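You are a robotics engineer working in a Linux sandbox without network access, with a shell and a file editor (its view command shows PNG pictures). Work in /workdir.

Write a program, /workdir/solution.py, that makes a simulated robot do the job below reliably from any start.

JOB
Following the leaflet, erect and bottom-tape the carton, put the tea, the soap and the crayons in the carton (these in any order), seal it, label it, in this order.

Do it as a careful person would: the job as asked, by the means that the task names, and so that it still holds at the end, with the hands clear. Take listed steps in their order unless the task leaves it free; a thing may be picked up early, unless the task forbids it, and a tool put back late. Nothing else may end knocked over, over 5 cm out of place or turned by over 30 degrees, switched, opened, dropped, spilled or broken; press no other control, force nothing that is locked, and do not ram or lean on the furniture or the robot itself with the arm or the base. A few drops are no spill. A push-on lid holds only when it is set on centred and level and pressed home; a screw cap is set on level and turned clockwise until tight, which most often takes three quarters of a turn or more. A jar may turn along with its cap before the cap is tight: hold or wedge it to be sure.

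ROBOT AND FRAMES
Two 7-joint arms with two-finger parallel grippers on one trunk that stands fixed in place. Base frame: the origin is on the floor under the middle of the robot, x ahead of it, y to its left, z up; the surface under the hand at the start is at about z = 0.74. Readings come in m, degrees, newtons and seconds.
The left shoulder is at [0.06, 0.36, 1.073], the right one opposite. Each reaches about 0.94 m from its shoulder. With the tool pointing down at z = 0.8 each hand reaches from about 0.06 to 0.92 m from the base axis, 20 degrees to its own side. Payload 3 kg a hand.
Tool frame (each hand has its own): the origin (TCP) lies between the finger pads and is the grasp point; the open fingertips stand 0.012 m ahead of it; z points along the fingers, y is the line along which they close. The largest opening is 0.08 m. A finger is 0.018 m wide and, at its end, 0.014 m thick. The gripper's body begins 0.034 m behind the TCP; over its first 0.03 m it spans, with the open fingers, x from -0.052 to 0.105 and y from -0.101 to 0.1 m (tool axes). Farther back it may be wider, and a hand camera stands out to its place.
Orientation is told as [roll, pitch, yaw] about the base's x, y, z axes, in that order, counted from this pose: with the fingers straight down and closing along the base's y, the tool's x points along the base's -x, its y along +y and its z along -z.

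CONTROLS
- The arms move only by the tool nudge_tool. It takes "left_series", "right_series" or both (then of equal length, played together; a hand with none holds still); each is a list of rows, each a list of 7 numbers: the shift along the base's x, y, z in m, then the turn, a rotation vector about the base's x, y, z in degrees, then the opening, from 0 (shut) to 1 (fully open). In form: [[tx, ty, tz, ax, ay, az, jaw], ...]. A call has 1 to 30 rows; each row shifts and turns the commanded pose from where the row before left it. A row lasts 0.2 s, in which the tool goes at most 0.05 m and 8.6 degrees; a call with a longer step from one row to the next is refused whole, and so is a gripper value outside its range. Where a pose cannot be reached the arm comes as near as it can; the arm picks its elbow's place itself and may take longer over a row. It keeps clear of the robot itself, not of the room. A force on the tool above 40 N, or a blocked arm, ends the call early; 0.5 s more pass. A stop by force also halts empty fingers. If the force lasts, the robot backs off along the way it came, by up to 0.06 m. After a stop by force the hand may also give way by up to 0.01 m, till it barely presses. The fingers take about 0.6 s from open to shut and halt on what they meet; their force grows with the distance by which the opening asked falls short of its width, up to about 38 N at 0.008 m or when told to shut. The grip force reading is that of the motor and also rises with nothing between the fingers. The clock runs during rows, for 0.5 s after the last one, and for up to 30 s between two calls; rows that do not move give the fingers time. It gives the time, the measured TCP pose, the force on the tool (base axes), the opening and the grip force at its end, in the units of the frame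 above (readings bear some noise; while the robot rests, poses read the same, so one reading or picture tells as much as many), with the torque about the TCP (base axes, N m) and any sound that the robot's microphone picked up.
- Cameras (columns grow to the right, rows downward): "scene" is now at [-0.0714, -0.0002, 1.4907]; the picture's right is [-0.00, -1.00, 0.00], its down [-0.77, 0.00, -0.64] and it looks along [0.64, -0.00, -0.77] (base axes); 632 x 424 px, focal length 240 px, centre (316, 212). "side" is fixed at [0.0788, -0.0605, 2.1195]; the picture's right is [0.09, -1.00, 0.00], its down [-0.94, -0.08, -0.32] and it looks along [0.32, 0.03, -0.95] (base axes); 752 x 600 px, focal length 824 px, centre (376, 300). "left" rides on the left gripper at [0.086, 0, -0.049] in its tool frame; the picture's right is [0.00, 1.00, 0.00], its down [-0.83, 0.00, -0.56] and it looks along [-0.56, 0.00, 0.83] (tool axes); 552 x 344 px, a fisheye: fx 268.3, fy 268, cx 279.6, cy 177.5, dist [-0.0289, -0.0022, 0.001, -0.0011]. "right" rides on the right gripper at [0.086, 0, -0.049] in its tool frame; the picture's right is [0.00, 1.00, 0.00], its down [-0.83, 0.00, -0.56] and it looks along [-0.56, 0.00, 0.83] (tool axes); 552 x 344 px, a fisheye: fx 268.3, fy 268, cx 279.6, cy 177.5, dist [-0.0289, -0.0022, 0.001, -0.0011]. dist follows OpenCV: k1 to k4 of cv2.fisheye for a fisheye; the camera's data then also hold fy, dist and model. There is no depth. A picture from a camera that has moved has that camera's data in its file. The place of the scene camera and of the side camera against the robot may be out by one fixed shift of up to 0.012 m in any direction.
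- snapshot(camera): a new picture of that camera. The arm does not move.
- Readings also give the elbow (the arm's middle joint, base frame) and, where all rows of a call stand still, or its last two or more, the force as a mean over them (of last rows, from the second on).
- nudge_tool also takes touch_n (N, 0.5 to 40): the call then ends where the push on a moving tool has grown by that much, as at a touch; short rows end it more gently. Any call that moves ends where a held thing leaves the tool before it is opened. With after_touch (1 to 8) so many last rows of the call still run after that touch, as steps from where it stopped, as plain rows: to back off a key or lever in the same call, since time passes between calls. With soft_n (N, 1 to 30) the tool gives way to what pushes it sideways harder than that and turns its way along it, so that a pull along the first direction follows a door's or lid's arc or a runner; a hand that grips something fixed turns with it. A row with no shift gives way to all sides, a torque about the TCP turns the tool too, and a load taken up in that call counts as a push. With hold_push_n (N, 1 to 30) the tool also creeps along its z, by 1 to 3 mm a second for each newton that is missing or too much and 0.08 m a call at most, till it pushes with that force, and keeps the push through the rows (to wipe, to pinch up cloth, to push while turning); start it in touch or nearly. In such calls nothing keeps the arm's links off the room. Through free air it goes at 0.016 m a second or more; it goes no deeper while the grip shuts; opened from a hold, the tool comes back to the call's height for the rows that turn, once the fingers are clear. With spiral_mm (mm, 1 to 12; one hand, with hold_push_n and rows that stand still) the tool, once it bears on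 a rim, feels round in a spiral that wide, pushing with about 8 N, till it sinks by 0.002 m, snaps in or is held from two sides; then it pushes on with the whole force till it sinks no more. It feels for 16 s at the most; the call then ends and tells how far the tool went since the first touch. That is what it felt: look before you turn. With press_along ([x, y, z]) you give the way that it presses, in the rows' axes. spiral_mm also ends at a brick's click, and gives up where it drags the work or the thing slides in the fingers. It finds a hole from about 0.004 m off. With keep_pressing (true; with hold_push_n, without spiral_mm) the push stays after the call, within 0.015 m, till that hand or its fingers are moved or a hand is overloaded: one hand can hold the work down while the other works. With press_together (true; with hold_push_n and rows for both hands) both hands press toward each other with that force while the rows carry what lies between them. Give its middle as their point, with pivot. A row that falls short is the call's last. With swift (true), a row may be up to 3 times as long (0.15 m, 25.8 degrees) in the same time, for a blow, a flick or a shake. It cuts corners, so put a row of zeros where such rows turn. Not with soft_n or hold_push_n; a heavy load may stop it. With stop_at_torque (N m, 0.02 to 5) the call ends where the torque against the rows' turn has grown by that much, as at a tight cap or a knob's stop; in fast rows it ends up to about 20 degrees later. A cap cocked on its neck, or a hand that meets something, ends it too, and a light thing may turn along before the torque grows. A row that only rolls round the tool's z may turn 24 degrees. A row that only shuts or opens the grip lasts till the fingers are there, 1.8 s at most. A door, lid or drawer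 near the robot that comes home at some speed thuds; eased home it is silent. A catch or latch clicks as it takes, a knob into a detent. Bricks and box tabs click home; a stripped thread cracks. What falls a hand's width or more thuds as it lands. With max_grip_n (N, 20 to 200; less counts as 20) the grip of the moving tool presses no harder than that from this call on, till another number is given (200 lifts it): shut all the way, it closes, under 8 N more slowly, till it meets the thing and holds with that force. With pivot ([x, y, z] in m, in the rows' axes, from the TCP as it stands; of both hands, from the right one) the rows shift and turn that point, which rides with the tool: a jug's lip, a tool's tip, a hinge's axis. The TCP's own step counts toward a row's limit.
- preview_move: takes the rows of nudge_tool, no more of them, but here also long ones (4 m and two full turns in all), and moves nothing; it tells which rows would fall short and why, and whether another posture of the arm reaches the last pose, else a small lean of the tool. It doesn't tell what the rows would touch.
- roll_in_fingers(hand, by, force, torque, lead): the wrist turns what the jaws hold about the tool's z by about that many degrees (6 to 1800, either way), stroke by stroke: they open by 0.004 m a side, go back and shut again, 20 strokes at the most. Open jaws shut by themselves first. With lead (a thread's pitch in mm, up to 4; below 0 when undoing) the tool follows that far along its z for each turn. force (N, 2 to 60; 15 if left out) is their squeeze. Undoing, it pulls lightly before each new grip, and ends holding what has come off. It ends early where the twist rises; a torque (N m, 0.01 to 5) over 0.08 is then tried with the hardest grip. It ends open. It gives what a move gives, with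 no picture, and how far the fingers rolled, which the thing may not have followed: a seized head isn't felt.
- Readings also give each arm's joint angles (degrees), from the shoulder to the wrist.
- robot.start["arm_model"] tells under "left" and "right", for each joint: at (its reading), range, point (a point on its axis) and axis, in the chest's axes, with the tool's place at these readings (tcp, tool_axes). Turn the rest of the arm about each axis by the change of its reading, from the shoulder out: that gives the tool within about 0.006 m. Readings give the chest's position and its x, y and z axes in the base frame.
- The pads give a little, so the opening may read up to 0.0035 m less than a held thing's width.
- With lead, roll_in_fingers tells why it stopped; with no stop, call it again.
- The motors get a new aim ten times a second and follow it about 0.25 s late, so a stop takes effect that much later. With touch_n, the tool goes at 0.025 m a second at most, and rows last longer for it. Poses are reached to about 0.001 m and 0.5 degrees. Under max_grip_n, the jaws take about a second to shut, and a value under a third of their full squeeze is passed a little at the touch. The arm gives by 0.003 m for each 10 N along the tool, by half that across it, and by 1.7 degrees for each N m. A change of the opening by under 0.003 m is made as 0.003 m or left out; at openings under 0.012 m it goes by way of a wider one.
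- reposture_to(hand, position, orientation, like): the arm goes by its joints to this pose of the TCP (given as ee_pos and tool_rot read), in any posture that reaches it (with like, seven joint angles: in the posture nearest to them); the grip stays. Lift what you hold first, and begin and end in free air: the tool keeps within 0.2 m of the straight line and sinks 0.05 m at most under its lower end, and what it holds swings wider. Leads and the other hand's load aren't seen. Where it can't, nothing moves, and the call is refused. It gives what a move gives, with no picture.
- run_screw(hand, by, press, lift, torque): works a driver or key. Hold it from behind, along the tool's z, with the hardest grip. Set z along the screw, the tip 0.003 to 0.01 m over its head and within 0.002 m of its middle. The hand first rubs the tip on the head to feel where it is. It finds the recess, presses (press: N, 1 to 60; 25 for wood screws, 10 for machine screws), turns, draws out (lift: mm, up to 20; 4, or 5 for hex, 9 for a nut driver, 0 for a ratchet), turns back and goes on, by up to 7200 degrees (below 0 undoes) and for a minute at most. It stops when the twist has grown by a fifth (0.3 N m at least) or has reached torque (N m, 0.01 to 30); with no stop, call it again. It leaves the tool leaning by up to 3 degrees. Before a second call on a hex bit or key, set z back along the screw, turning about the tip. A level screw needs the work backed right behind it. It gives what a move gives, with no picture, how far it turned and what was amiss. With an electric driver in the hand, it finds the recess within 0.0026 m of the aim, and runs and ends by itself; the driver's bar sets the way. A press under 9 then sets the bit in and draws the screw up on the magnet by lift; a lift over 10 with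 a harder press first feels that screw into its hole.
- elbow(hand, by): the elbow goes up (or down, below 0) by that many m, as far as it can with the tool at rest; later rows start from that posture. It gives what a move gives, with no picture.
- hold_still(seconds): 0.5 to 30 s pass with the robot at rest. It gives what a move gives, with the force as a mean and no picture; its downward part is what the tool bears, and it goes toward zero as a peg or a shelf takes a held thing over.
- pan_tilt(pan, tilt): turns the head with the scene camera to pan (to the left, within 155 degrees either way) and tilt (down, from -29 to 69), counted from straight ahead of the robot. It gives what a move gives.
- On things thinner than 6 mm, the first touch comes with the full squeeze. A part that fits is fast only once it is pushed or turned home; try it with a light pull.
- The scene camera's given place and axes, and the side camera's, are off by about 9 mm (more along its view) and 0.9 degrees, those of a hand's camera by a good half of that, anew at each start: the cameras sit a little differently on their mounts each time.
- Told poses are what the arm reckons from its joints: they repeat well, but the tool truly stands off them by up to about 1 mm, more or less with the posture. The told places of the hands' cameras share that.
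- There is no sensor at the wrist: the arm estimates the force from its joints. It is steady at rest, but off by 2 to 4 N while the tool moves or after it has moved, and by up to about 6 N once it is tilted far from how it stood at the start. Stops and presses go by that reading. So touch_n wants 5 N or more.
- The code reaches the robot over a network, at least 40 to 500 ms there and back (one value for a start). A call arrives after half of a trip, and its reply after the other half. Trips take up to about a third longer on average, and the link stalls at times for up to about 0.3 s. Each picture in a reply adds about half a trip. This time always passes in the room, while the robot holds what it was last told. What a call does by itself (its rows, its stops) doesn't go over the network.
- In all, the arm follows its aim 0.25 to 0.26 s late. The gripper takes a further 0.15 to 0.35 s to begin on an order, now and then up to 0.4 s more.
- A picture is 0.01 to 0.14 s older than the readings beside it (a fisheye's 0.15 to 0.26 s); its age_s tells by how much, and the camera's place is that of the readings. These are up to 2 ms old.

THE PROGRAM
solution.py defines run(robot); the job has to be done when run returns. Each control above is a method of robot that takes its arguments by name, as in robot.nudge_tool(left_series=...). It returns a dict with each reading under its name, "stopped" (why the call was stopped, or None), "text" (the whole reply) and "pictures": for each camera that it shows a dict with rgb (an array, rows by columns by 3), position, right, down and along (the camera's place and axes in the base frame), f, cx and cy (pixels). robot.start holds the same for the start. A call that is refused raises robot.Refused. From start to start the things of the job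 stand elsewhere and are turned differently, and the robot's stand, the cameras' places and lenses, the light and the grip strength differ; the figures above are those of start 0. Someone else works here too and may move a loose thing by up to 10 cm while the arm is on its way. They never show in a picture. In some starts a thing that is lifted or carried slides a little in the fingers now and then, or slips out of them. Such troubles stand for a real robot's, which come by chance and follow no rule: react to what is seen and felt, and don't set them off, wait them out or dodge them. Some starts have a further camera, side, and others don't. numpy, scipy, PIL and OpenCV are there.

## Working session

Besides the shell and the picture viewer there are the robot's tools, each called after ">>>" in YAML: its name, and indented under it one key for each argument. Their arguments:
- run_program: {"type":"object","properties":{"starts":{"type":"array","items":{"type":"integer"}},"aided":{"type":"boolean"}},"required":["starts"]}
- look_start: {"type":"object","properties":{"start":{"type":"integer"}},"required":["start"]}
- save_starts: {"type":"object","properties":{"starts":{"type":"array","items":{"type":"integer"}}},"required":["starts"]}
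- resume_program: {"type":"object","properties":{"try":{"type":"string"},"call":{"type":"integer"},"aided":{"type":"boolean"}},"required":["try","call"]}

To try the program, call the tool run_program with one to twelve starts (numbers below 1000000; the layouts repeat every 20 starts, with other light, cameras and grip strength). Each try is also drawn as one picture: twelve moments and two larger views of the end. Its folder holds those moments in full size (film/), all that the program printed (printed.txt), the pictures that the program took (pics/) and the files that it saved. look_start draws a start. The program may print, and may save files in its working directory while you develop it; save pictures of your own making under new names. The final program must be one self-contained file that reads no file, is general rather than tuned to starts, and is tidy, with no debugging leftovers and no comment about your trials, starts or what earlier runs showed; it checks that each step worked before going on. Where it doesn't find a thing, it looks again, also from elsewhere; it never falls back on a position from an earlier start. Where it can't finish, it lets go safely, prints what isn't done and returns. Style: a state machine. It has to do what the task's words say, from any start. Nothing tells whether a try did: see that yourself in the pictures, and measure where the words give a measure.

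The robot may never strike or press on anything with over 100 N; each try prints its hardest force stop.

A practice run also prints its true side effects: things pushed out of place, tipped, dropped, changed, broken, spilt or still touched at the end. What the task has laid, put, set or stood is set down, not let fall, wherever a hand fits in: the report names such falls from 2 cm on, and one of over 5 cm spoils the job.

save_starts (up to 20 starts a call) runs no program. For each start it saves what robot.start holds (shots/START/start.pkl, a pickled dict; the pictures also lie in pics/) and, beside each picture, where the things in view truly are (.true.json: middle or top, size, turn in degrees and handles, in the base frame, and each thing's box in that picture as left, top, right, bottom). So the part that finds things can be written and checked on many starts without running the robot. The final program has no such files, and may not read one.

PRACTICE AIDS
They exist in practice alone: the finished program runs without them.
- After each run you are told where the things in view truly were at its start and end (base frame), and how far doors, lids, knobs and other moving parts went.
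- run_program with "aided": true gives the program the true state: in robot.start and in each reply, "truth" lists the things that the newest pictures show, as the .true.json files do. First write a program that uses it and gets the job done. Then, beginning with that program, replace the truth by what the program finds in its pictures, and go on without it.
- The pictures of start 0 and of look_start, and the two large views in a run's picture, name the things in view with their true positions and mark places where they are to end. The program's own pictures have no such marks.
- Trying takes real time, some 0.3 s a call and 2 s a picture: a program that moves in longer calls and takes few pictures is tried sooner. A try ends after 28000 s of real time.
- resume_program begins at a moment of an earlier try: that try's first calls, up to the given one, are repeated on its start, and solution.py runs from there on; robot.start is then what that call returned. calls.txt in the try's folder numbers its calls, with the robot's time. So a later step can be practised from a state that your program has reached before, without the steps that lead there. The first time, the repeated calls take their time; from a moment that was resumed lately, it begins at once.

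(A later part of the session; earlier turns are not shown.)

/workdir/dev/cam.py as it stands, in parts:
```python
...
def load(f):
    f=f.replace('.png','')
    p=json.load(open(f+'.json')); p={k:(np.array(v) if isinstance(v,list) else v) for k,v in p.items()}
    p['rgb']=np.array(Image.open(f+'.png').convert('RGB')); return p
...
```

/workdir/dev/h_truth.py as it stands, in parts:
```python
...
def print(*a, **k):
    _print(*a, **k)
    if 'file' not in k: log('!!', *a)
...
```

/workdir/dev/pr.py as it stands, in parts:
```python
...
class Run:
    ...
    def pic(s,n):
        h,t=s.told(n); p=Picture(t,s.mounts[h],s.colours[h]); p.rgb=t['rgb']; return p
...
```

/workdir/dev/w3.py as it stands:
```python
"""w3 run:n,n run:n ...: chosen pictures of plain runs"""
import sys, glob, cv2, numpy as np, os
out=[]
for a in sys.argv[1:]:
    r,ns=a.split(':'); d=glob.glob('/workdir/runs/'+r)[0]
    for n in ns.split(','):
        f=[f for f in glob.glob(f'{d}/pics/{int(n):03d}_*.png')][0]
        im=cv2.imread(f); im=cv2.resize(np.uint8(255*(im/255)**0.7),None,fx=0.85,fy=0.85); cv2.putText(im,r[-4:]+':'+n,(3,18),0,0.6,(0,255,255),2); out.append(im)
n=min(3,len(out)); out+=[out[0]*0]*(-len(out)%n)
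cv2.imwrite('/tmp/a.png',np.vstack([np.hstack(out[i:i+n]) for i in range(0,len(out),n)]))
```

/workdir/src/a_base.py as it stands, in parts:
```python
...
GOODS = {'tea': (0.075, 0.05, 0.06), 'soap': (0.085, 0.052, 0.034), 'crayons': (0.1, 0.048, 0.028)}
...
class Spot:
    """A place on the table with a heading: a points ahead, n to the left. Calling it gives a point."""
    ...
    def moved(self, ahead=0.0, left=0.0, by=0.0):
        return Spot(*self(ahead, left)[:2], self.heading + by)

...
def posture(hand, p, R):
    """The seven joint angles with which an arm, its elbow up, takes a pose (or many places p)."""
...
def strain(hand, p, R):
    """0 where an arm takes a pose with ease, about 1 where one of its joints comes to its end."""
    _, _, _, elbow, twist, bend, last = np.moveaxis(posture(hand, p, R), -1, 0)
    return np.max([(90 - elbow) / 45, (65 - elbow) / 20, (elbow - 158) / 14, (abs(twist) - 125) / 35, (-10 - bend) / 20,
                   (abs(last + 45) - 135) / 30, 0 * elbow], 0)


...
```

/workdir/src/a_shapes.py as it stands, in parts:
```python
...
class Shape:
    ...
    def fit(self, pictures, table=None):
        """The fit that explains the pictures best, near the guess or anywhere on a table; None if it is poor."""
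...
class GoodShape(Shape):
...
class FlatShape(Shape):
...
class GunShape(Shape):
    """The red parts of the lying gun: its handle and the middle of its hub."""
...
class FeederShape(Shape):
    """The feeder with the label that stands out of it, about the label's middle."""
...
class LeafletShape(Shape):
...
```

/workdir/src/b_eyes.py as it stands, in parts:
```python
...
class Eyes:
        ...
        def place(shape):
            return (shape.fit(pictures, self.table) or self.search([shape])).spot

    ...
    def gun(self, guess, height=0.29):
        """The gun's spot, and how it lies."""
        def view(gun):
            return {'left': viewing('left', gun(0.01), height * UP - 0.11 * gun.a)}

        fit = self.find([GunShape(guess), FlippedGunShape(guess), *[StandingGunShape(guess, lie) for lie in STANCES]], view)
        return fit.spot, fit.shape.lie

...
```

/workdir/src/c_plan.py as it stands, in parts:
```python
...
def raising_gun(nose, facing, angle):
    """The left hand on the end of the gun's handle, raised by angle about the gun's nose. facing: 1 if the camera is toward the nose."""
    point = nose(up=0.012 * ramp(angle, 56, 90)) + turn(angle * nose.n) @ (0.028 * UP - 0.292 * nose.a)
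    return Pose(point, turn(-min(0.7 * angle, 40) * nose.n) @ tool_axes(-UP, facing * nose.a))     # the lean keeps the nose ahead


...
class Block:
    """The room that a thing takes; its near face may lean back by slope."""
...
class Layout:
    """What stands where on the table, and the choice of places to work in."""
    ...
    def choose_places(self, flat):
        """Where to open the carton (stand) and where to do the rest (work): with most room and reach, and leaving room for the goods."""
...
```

View /tmp/a.png

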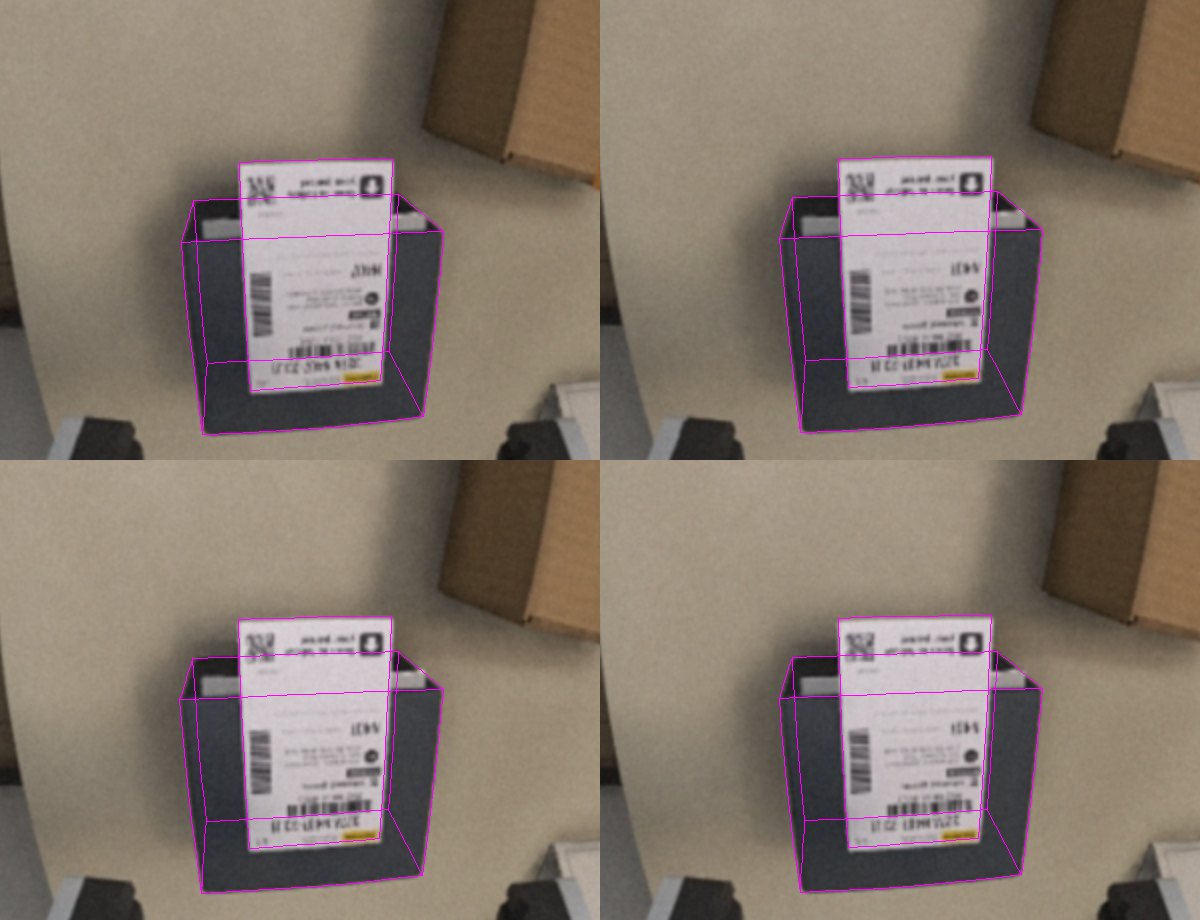

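```bash
cd /workdir; python3 - <<'E'
import cv2, numpy as np
a=[cv2.imread(f'runs/095_start{n}/film.png')[:600] for n in (119,123)]
cv2.imwrite('/tmp/a.png',np.vstack(a))
E
for n in 119 123; do awk '{k=substr($4,1,1); printf "%s", ($1%50==0? " ["$1"]":"") k}' runs/095_start$n/calls.txt; echo; done
```

```text
nrrnhssrrnhssrrnhssrrnhssrnhsnrnhsnnnrnnnnhsnrnhs [50]nrnhsnnnrnnnnhsnrrnhssnrnnrnhsnnnnnnrrnhssnrrnnnnn [100]nnnnnhnnnnrrnhssrrnnhnnrrnhssrnrnnnnnrrnhssrrnnhnn [150]rrnhssrrnnnnnnrrnhssrrnnnnnnrrnhssrrnnnnnrnnnhnnrr [200]nhssrnhsnrnnhsnnhsnnerrhshsrnnnnnnnnhsnnnnnnhsnnnn [250]nnnhsnnnnnnrnnrrnnnnnrnhsnrrnhssrnhsnrrnnnnnnnrrnh [300]ssrrnnhnnnrrnrrnhssrnhsrnnrnhsnnnrnnnnnrrnhssrnhsr [350]nnrnhsnnnrnnnnnrrnhssrnhsnrnhsnnnrnnnnhsnrnhsrnnrn [400]hsnnnrnnnnnrrnhssrrnnnnnnrrnhssrrnnnnnnrrnhssrrnnn [450]nnrnnnhnnrrnhssrnhsnrnnhsnnhsnnerrhshsrnnnnnnnnhsn [500]nnnnhsnnnnnnnhsnnnnnnrnnrrnnnnnrnhsnrrnhssrnhsnrrn [550]nnnnrrnhssrnrnhsnrnnnnnnnrnnnnnnnnnnnnnnnnrrnhssrr [600]n
nrrnhssrrnhssrrnhssrrnhssrnhsnrnhsnnnrnnnnhsnrnhs [50]nrnhshnnnrrnrnhsnrnhsnrnhsnnnrnhnnnrnrnhsnrnhssrnh [100]snrrnhssnrnnrnhsnnnnnnnrrnhssnrrnnnnnnnnnnhnnnnrrn [150]hssrrnnhnnrrnhssrnrnnnnnrrnhssrrnnhnnrrnhssrrnnnnn [200]nrrnhssrrnnnnnnrrnhssrrnnnnnrnnnhnnrrnhssrrnnnnnrr [250]nhssrnhsnrnnhsnnhsnnerrhshsrnnnnnnnnnnhsnnnnnnnhsn [300]nnnnnnhsnnnnnrnnrrnnnnnrnhsnrrnhssrnhsrnhsnrnnhsnn [350]hsnnerrnrnhshsrnnnnnnnnnhsnnnnnnhsnnnnnnnnhsnnnnnr [400]nnrrnnnnnrnhsnrrnhssrnhsnrrnnnnnnnrrnhssrrnnhnnrrn [450]hssrnhsrnnrnhsnnnrnnnnnrrnhssrnhsrnnrnhsnnnrnnnnnr [500]rnhssrnhsrnnrnhsnnnrnnnnnrrnhssrrnnnnnnrrnhssrrnnn [550]nnnrrnhssrrnnnnnrnnnhnnrrnhssrnhsnrnnhsnnhsnnhnnrr [600]nrnhsnrnhsnrnnnnnhnnnrnrnhsnrnnnnnnnnrnhsnrnnnnnnr [650]nhsnrnnnnnnnnnnrnhsnrnnnnnnrnhsnrrnhssrnhsnrnnhsnn [700]hsnnerrhshsrnnnnnnnnhsnnnnnnhsnnnnnnnhsnnnnnrnnrrn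 [750]nnnnrnhsnrrnhssrnhsnrrnnnnnrrnhssrnrnhsnrnnnnnnnrn [800]nnnnnnnnnnnnnnnrrnhssrrn
```

View /tmp/a.png

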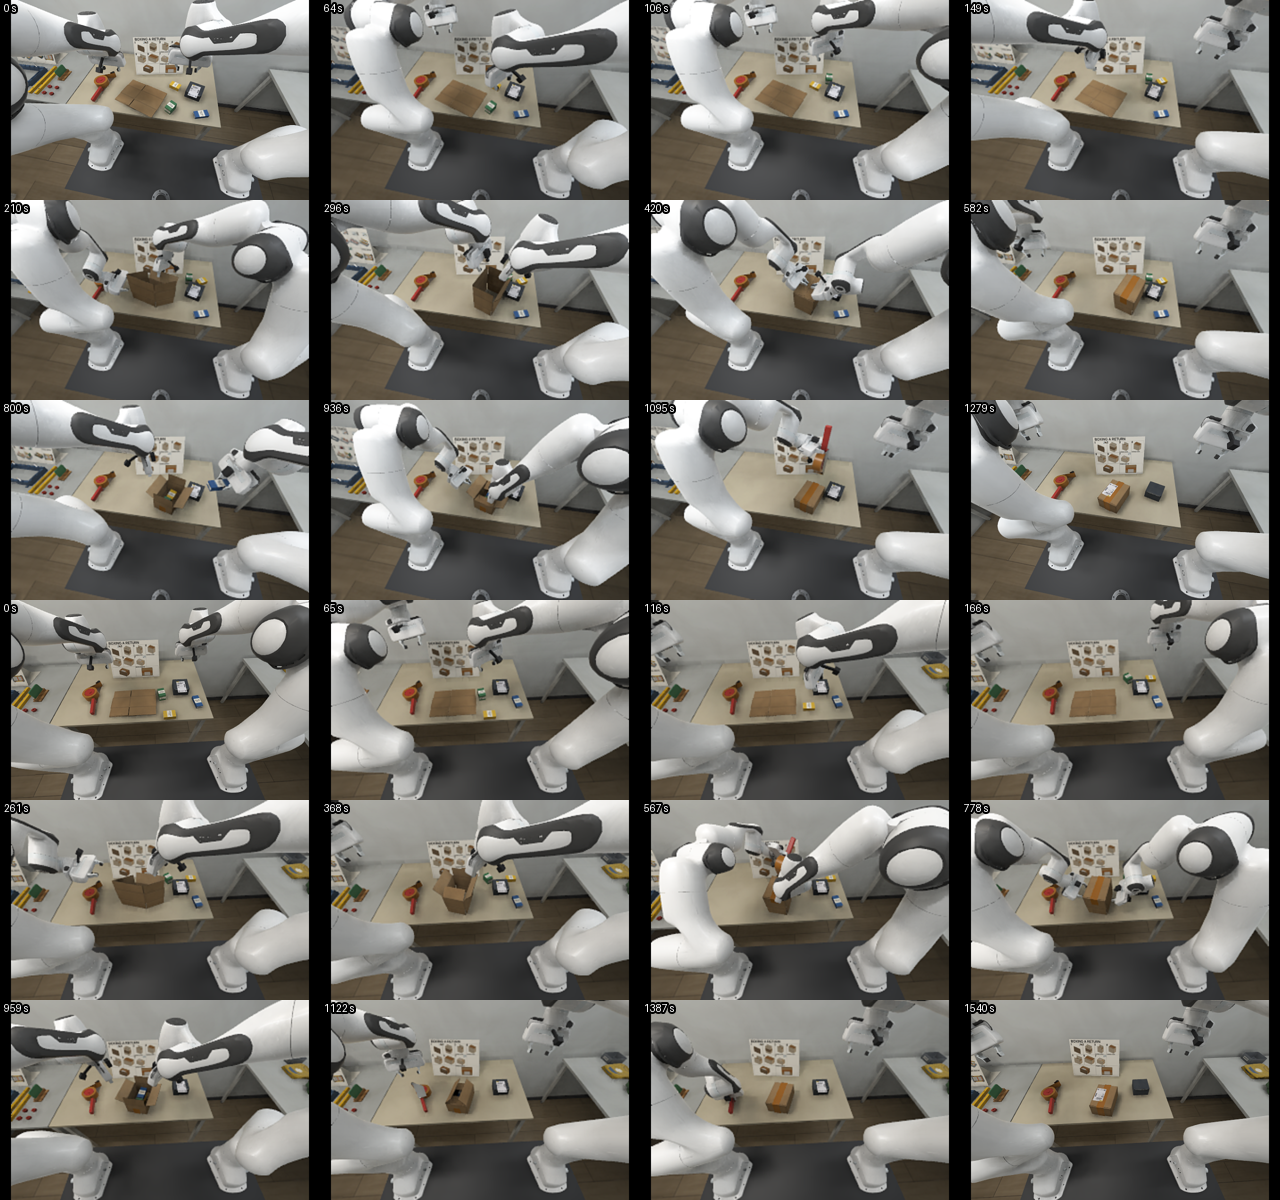

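```bash
cd /workdir/dev; export OMP_NUM_THREADS=1; cat > y2.py <<'E'
from pr import *
for name in sys.argv[1:]:
    r=Run(name); P=[r.pic(n) for n in r.first]; place=lambda s:s.fit(P,r.table).spot
    goods={n:Block(place(GoodShape(n,s)),s) for n,s in GOODS.items()}
    L=Layout(r.table,place(LeafletShape()),place(FeederShape()),place(GunShape()),goods); flat=place(FlatShape()); L.choose_places(flat)
    pickle.dump((list(L.label),list(L.gun),list(L.leaflet.spot),list(L.work),list(flat),r.table.corners,{n:list(g.spot) for n,g in goods.items()}),open(r.d+'/lay.pkl','wb'))
    print(name,'label',L.label,'gun',L.gun,'leaf',L.leaflet.spot,'work',L.work,flush=True)
E
(python3 y2.py 095_start11{2,3,4,5,6,7} > /tmp/o1 &  python3 y2.py 095_start1{18,19,20,21,22,23} > /tmp/o2; wait); cat /tmp/o1 /tmp/o2 | sed 's/heading //g'; ls ../runs/095_start123/pics/*.png | xargs -n1 basename | awk -F_ '$1>270 && $1<470{printf "%s%s ",$1,substr($2,1,1)}'
```

```text
095_start112 label (0.663, -0.239) -0.4 gun (0.633, 0.455) 10.0 leaf (0.975, 0.131) 0.4 work (0.540, 0.050) 0.0
095_start113 label (0.725, -0.108) -179.4 gun (0.603, 0.588) 12.4 leaf (0.912, 0.290) -6.2 work (0.510, 0.120) -10.0
095_start114 label (0.590, -0.256) -21.0 gun (0.596, 0.472) -10.5 leaf (0.835, 0.010) 2.4 work (0.450, -0.050) -10.0
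095_start115 label (0.582, -0.201) 17.6 gun (0.495, 0.485) 12.1 leaf (0.812, 0.238) 7.1 work (0.450, -0.020) -15.0
095_start116 label (0.503, -0.303) -24.6 gun (0.600, 0.483) 7.7 leaf (0.912, 0.011) 7.5 work (0.530, 0.040) 5.0
095_start117 label (0.507, -0.211) -11.4 gun (0.449, 0.511) 1.8 leaf (0.727, 0.164) -5.4 work (0.350, -0.060) 0.0
095_start118 label (0.630, -0.262) 30.4 gun (0.538, 0.446) 16.0 leaf (0.809, 0.082) -7.3 work (0.440, -0.060) 0.0
095_start119 label (0.495, -0.146) -18.0 gun (0.472, 0.602) -4.1 leaf (0.804, 0.168) 11.1 work (0.430, 0.030) -20.0
095_start120 label (0.689, -0.245) 22.1 gun (0.544, 0.413) 1.5 leaf (0.847, 0.190) 1.5 work (0.480, -0.040) 0.0
095_start121 label (0.540, -0.240) -29.8 gun (0.483, 0.409) 3.9 leaf (0.770, 0.065) 2.1 work (0.390, -0.060) 0.0
095_start122 label (0.513, -0.205) 21.0 gun (0.596, 0.524) 1.7 leaf (0.798, 0.113) -7.7 work (0.450, 0.210) -15.0
095_start123 label (0.564, -0.189) 0.2 gun (0.534, 0.504) 9.6 leaf (0.874, 0.181) 0.2 work (0.490, 0.120) -15.0
276l 277r 290l 291r 295l 302l 306l 313r 316l 329l 339l 348l 369l 375l 376r 380r 384l 391l 395l 405r 407l 420l 428l 439l 459l 465l 466r 
```

```bash
cd /workdir/dev; export OMP_NUM_THREADS=1; python3 w3.py 095_start123:316,329,339,348,375,376,380,465,470; head -30 lay.py; awk '$1>=262 && $1<330{printf "%s:%s:%s ", $1, $2, substr($4,1,1)}' ../runs/095_start123/calls.txt
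```

```text
from cam import *
import glob
ims=[]
for i in range(20):
    p=load(f'../shots/{i}/pics/000_scene'); T={}
    for f in glob.glob(f'../shots/{i}/pics/*.true.json'):
        for t in json.load(open(f))['things']: T[t['name']]=t
    res=0.004
    im=ortho(p,[0,0,0.74],[0,-1,0],[1,0,0],(-0.75,0.55),(0.2,1.05),res,0).copy()
    px=lambda q:(int((0.75-q[1])/res),int((1.05-q[0])/res))
    def box(c,yaw,x0,x1,y0,y1,col):
        a=np.radians(yaw); ex=np.array([np.cos(a),np.sin(a)]); ey=np.array([-ex[1],ex[0]])
        cv2.polylines(im,[np.array([px(np.array(c[:2])+x*ex+y*ey) for x,y in ((x0,y0),(x1,y0),(x1,y1),(x0,y1))])],True,col,1)
    for n,t in T.items():
        if 'size' in t and 'centre' in t and n!='carton': s=t['size']; box(t['centre'],t['yaw'],-s[0]/2,s[0]/2,-s[1]/2,s[1]/2,(255,0,0))
    if 'carton inside' in T: t=T['carton inside']; box(t['top'],t['yaw'],-0.1,0.24,-0.077,0.165,(0,0,255))
    for x in (0.4,0.6,0.8):
        for y in (-0.4,-0.2,0,0.2,0.4,0.6): cv2.circle(im,px((x,y)),2 if y==0 else 1,(0,0,0),-1)
    cv2.putText(im,str(i),(3,205),0,0.6,(255,255,0),2)
    ims.append(im)
show(ims,5)
262:486.9:h 263:486.9:s 264:489.1:n 265:490.8:n 266:491.9:h 267:491.9:s 268:494.7:n 269:499.8:n 270:501.7:e 271:503.4:r 272:505.6:r 273:506.6:h 274:506.7:s 275:508.9:h 276:508.9:s 277:511.8:r 278:513.0:n 279:514.4:n 280:515.5:n 281:516.7:n 282:517.6:n 283:518.4:n 284:519.2:n 285:523.1:n 286:526.4:n 287:528.6:n 288:529.6:h 289:529.7:s 290:530.5:n 291:531.7:n 292:532.6:n 293:533.6:n 294:534.4:n 295:536.3:n 296:539.9:n 297:540.9:h 298:541.0:s 299:547.6:n 300:550.4:n 301:551.7:n 302:553.1:n 303:554.2:n 304:555.2:n 305:556.0:n 306:557.0:h 307:557.0:s 308:563.7:n 309:564.4:n 310:566.6:n 311:569.8:n 312:571.1:n 313:573.1:r 314:574.9:n 315:575.6:n 316:577.3:r 317:579.3:r 318:583.3:n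 319:587.9:n 320:589.4:n 321:590.2:n 322:592.4:n 323:597.4:r 324:598.3:n 325:599.4:h 326:599.4:s 327:602.8:n 328:604.7:r 329:606.6:r 
```

View /tmp/a.png

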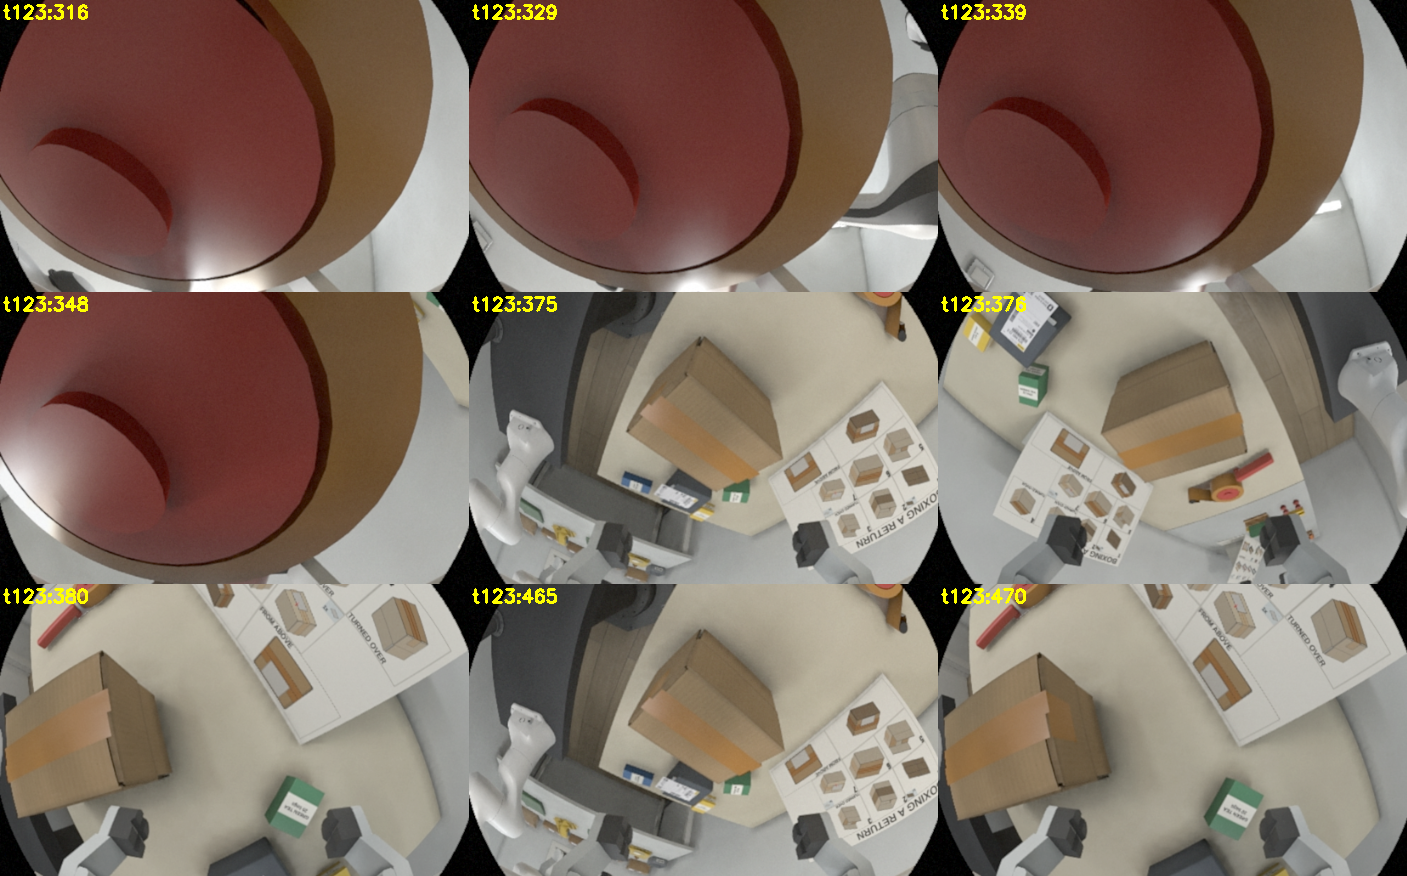

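```bash
cd /workdir; ls runs/095_start112/film; python3 - <<'E'
import cv2, numpy as np, glob, os
out=[]
for d in sorted(glob.glob('runs/095_*'))+sorted(glob.glob('runs/087_*')):
    fs=sorted(glob.glob(d+'/film/*.png'))
    f=[x for x in fs if 'scene' in x or 'right' not in x][-1]
    im=cv2.imread(f)
    hsv=cv2.cvtColor(im,cv2.COLOR_BGR2HSV)
    m=((hsv[...,0]>8)&(hsv[...,0]<20)&(hsv[...,1]>110)&(hsv[...,2]>60)).astype(np.float32)
    h,w=m.shape; m[int(h*.62):]=0; m[:,:int(w*.38)]=0; m[:,int(w*.7):]=0
    b=cv2.GaussianBlur(m,(0,0),14); y,x=np.unravel_index(b.argmax(),b.shape)
    c=cv2.resize(cv2.getRectSubPix(im,(80,90),(float(x),float(y+6))),None,fx=3,fy=3,interpolation=cv2.INTER_CUBIC)
    c=np.uint8(255*(c/255)**0.7); cv2.putText(c,d[-3:],(3,18),0,0.6,(0,255,255),2); out.append(c)
cv2.imwrite('/tmp/a.png',np.vstack([np.hstack(out[i:i+6]) for i in range(0,24,6)]))
print(f,im.shape)
E
```

```text
00_0s.png
01_65s.png
02_99s.png
03_141s.png
04_203s.png
05_285s.png
06_403s.png
07_562s.png
08_771s.png
09_903s.png
10_1054s.png
11_1222s.png
runs/087_start111/film/11_1412s.png (400, 640, 3)
```

View /tmp/a.png

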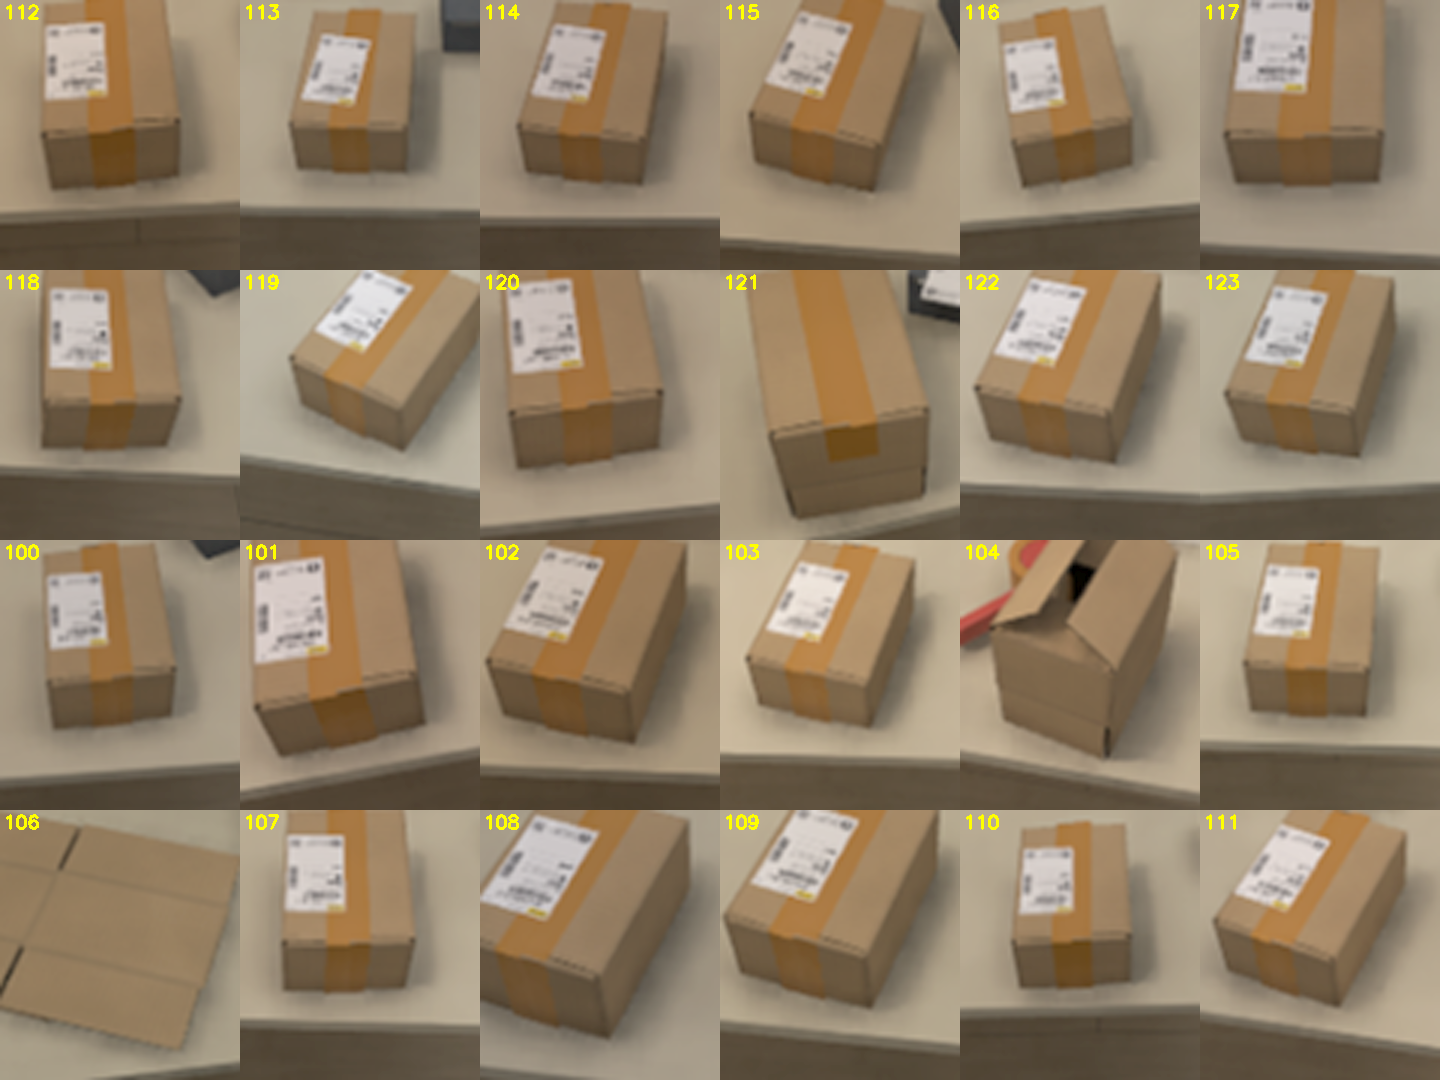

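```bash
cd /workdir/dev; export OMP_NUM_THREADS=1; cat > y3.py <<'E'
from pr import *
def way(gun,facing):
    nose=gun.moved(0.156,0.018)
    return [raising_gun(nose,facing,a) for a in np.linspace(0,90,13)]+[raising_gun(nose.moved(a/1000),-facing,a) for a in (90,*range(56,-1,-8))]
for y in (0.36,0.42,0.48,0.56):
  for h in (-30,-15,0,15,30):
    print(y,h,[ '%.2f/%.2f'%tuple(max(strain('left',p.p,p.R) for p in way(Spot(x,y,h),f)) for f in (1,-1)) for x in (0.47,0.5,0.53,0.56,0.59,0.62)])
g=Spot(0.472,0.432,5)
print([(int(posture('left',p.p,p.R)[3]),int(posture('left',p.p,p.R)[5])) for p in way(g,-1)])
g=Spot(0.504,0.436,0)
print([(int(posture('left',p.p,p.R)[3]),int(posture('left',p.p,p.R)[5])) for p in way(g,-1)])
for i in range(20):
    T={}
    for f in glob.glob(f'../shots/{i}/pics/*.true.json'):
        for t in json.load(open(f))['things']: T[t['name']]=t
    print(i,[(np.round(T[n]['centre'][:2],3).tolist(),T[n]['yaw']) for n in ('red tape gun','leaflet') if n in T])
E
python3 y3.py; python3 -c "
import pickle,glob
for f in sorted(glob.glob('../runs/095*/lay.pkl')): print(f[-11:-8], pickle.load(open(f,'rb'))[5].round(2).tolist())" | sed -E 's/([0-9]\.[0-9]{2})[0-9]+/\1/g'
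```

```text
0.36 -30 ['1.48/1.48', '1.47/1.47', '1.43/1.43', '1.40/1.40', '1.37/1.37', '1.35/1.42']
0.36 -15 ['1.48/1.10', '1.49/1.47', '1.43/1.23', '1.40/1.46', '1.44/1.46', '1.36/1.46']
0.36 0 ['1.45/1.45', '0.98/0.98', '1.40/1.36', '1.36/1.42', '1.38/1.38', '1.47/1.26']
0.36 15 ['1.58/1.58', '1.18/1.09', '0.97/1.02', '0.95/0.93', '0.65/0.76', '0.94/0.50']
0.36 30 ['1.21/1.21', '0.79/0.96', '0.46/0.46', '0.27/0.22', '0.13/0.15', '0.03/0.06']
0.42 -30 ['1.15/1.15', '1.22/1.22', '1.28/1.28', '1.33/1.33', '1.37/1.37', '1.41/1.41']
0.42 -15 ['1.22/1.22', '1.16/1.25', '1.11/1.43', '1.34/1.42', '1.47/1.45', '1.34/1.39']
0.42 0 ['1.43/1.43', '1.03/1.24', '0.79/1.12', '1.38/1.45', '1.19/1.40', '1.19/1.49']
0.42 15 ['1.43/1.41', '1.43/1.02', '1.50/0.86', '1.42/1.47', '0.36/0.85', '0.25/0.32']
0.42 30 ['1.06/1.36', '0.96/1.04', '1.09/0.91', '0.84/0.74', '0.54/0.54', '0.21/0.31']
0.48 -30 ['0.86/0.86', '0.95/0.95', '1.02/1.02', '1.08/1.08', '1.14/1.14', '1.19/1.19']
0.48 -15 ['1.45/1.45', '1.46/1.46', '1.39/1.39', '1.33/1.33', '1.28/1.46', '1.40/1.42']
0.48 0 ['1.25/1.33', '1.41/1.33', '1.46/1.44', '1.34/1.46', '1.33/1.44', '1.43/1.38']
0.48 15 ['1.22/1.22', '1.42/1.00', '1.42/1.32', '1.43/1.42', '0.95/1.23', '1.47/0.27']
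0.48 30 ['1.36/1.36', '1.09/1.07', '0.81/0.93', '0.75/0.83', '1.01/1.08', '0.59/0.86']
0.56 -30 ['0.56/0.56', '0.65/0.65', '0.73/0.73', '0.80/0.80', '0.87/0.87', '0.93/0.93']
0.56 -15 ['1.11/1.11', '1.20/1.20', '1.29/1.29', '1.36/1.36', '1.43/1.43', '1.49/1.49']
0.56 0 ['1.28/1.28', '1.19/1.38', '1.34/1.45', '1.46/1.44', '1.38/1.43', '1.46/1.42']
0.56 15 ['0.62/1.09', '1.21/1.47', '1.48/1.33', '1.30/1.31', '1.12/1.41', '1.48/1.41']
0.56 30 ['1.45/1.42', '1.30/1.20', '1.44/1.46', '1.32/0.62', '0.20/0.37', '0.50/0.43']
[(172, -4), (173, -2), (177, 3), (163, 8), (163, 9), (160, 9), (171, 11), (150, 7), (143, 7), (141, 7), (150, 8), (143, 8), (123, 11), (116, 8), (155, -13), (147, 7), (166, 9), (157, 9), (160, 8), (174, 4), (172, 2), (172, -4)]
[(166, 0), (166, 2), (157, 8), (159, 8), (158, 9), (154, 9), (168, 9), (145, 7), (139, 7), (137, 7), (126, 12), (122, 11), (119, 11), (110, 10), (132, 8), (143, 7), (145, 10), (152, 9), (157, 8), (158, 8), (155, 8), (166, 0)]
0 []
1 [([0.485, 0.408], 4.0), ([0.765, 0.065], -88.0)]
2 [([0.596, 0.525], 2.0)]
3 []
4 [([0.648, 0.632], 2.0)]
5 [([0.584, 0.454], 10.0)]
6 [([0.458, 0.442], -1.0)]
7 [([0.567, 0.356], 6.0)]
8 []
9 [([0.567, 0.502], 23.0)]
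10 [([0.634, 0.454], 10.0)]
11 [([0.829, 0.289], -108.0)]
12 []
13 [([0.603, 0.587], 12.0)]
14 []
15 [([0.497, 0.483], 12.0), ([0.808, 0.236], -83.0)]
16 [([0.907, 0.011], -82.0)]
17 [([0.451, 0.509], 3.0), ([0.722, 0.163], -96.0)]
18 [([0.537, 0.446], 16.0), ([0.806, 0.083], -97.0)]
19 [([0.473, 0.599], -4.0)]
112 [[0.41, -0.43], [1.12, -0.43], [1.12, 0.69], [0.41, 0.69]]
113 [[0.37, -0.28], [1.05, -0.28], [1.07, 0.85], [0.37, 0.86]]
114 [[0.31, -0.43], [1.01, -0.43], [1.01, 0.69], [0.31, 0.69]]
115 [[0.27, -0.38], [0.95, -0.38], [0.95, 0.75], [0.27, 0.75]]
116 [[0.37, -0.43], [1.07, -0.43], [1.07, 0.69], [0.37, 0.69]]
117 [[0.21, -0.38], [0.92, -0.38], [0.92, 0.75], [0.21, 0.75]]
118 [[0.31, 0.69], [0.31, -0.43], [1.01, -0.43], [1.01, 0.69]]
119 [[0.27, -0.34], [0.97, -0.34], [0.97, 0.80], [0.28, 0.81]]
120 [[0.31, -0.49], [1.01, -0.49], [1.01, 0.66], [0.31, 0.66]]
121 [[0.27, -0.47], [0.95, -0.49], [0.97, 0.66], [0.28, 0.66]]
122 [[0.31, -0.38], [1.01, -0.38], [1.01, 0.75], [0.31, 0.75]]
123 [[0.31, -0.37], [1.01, -0.37], [1.01, 0.75], [0.31, 0.75]]
```

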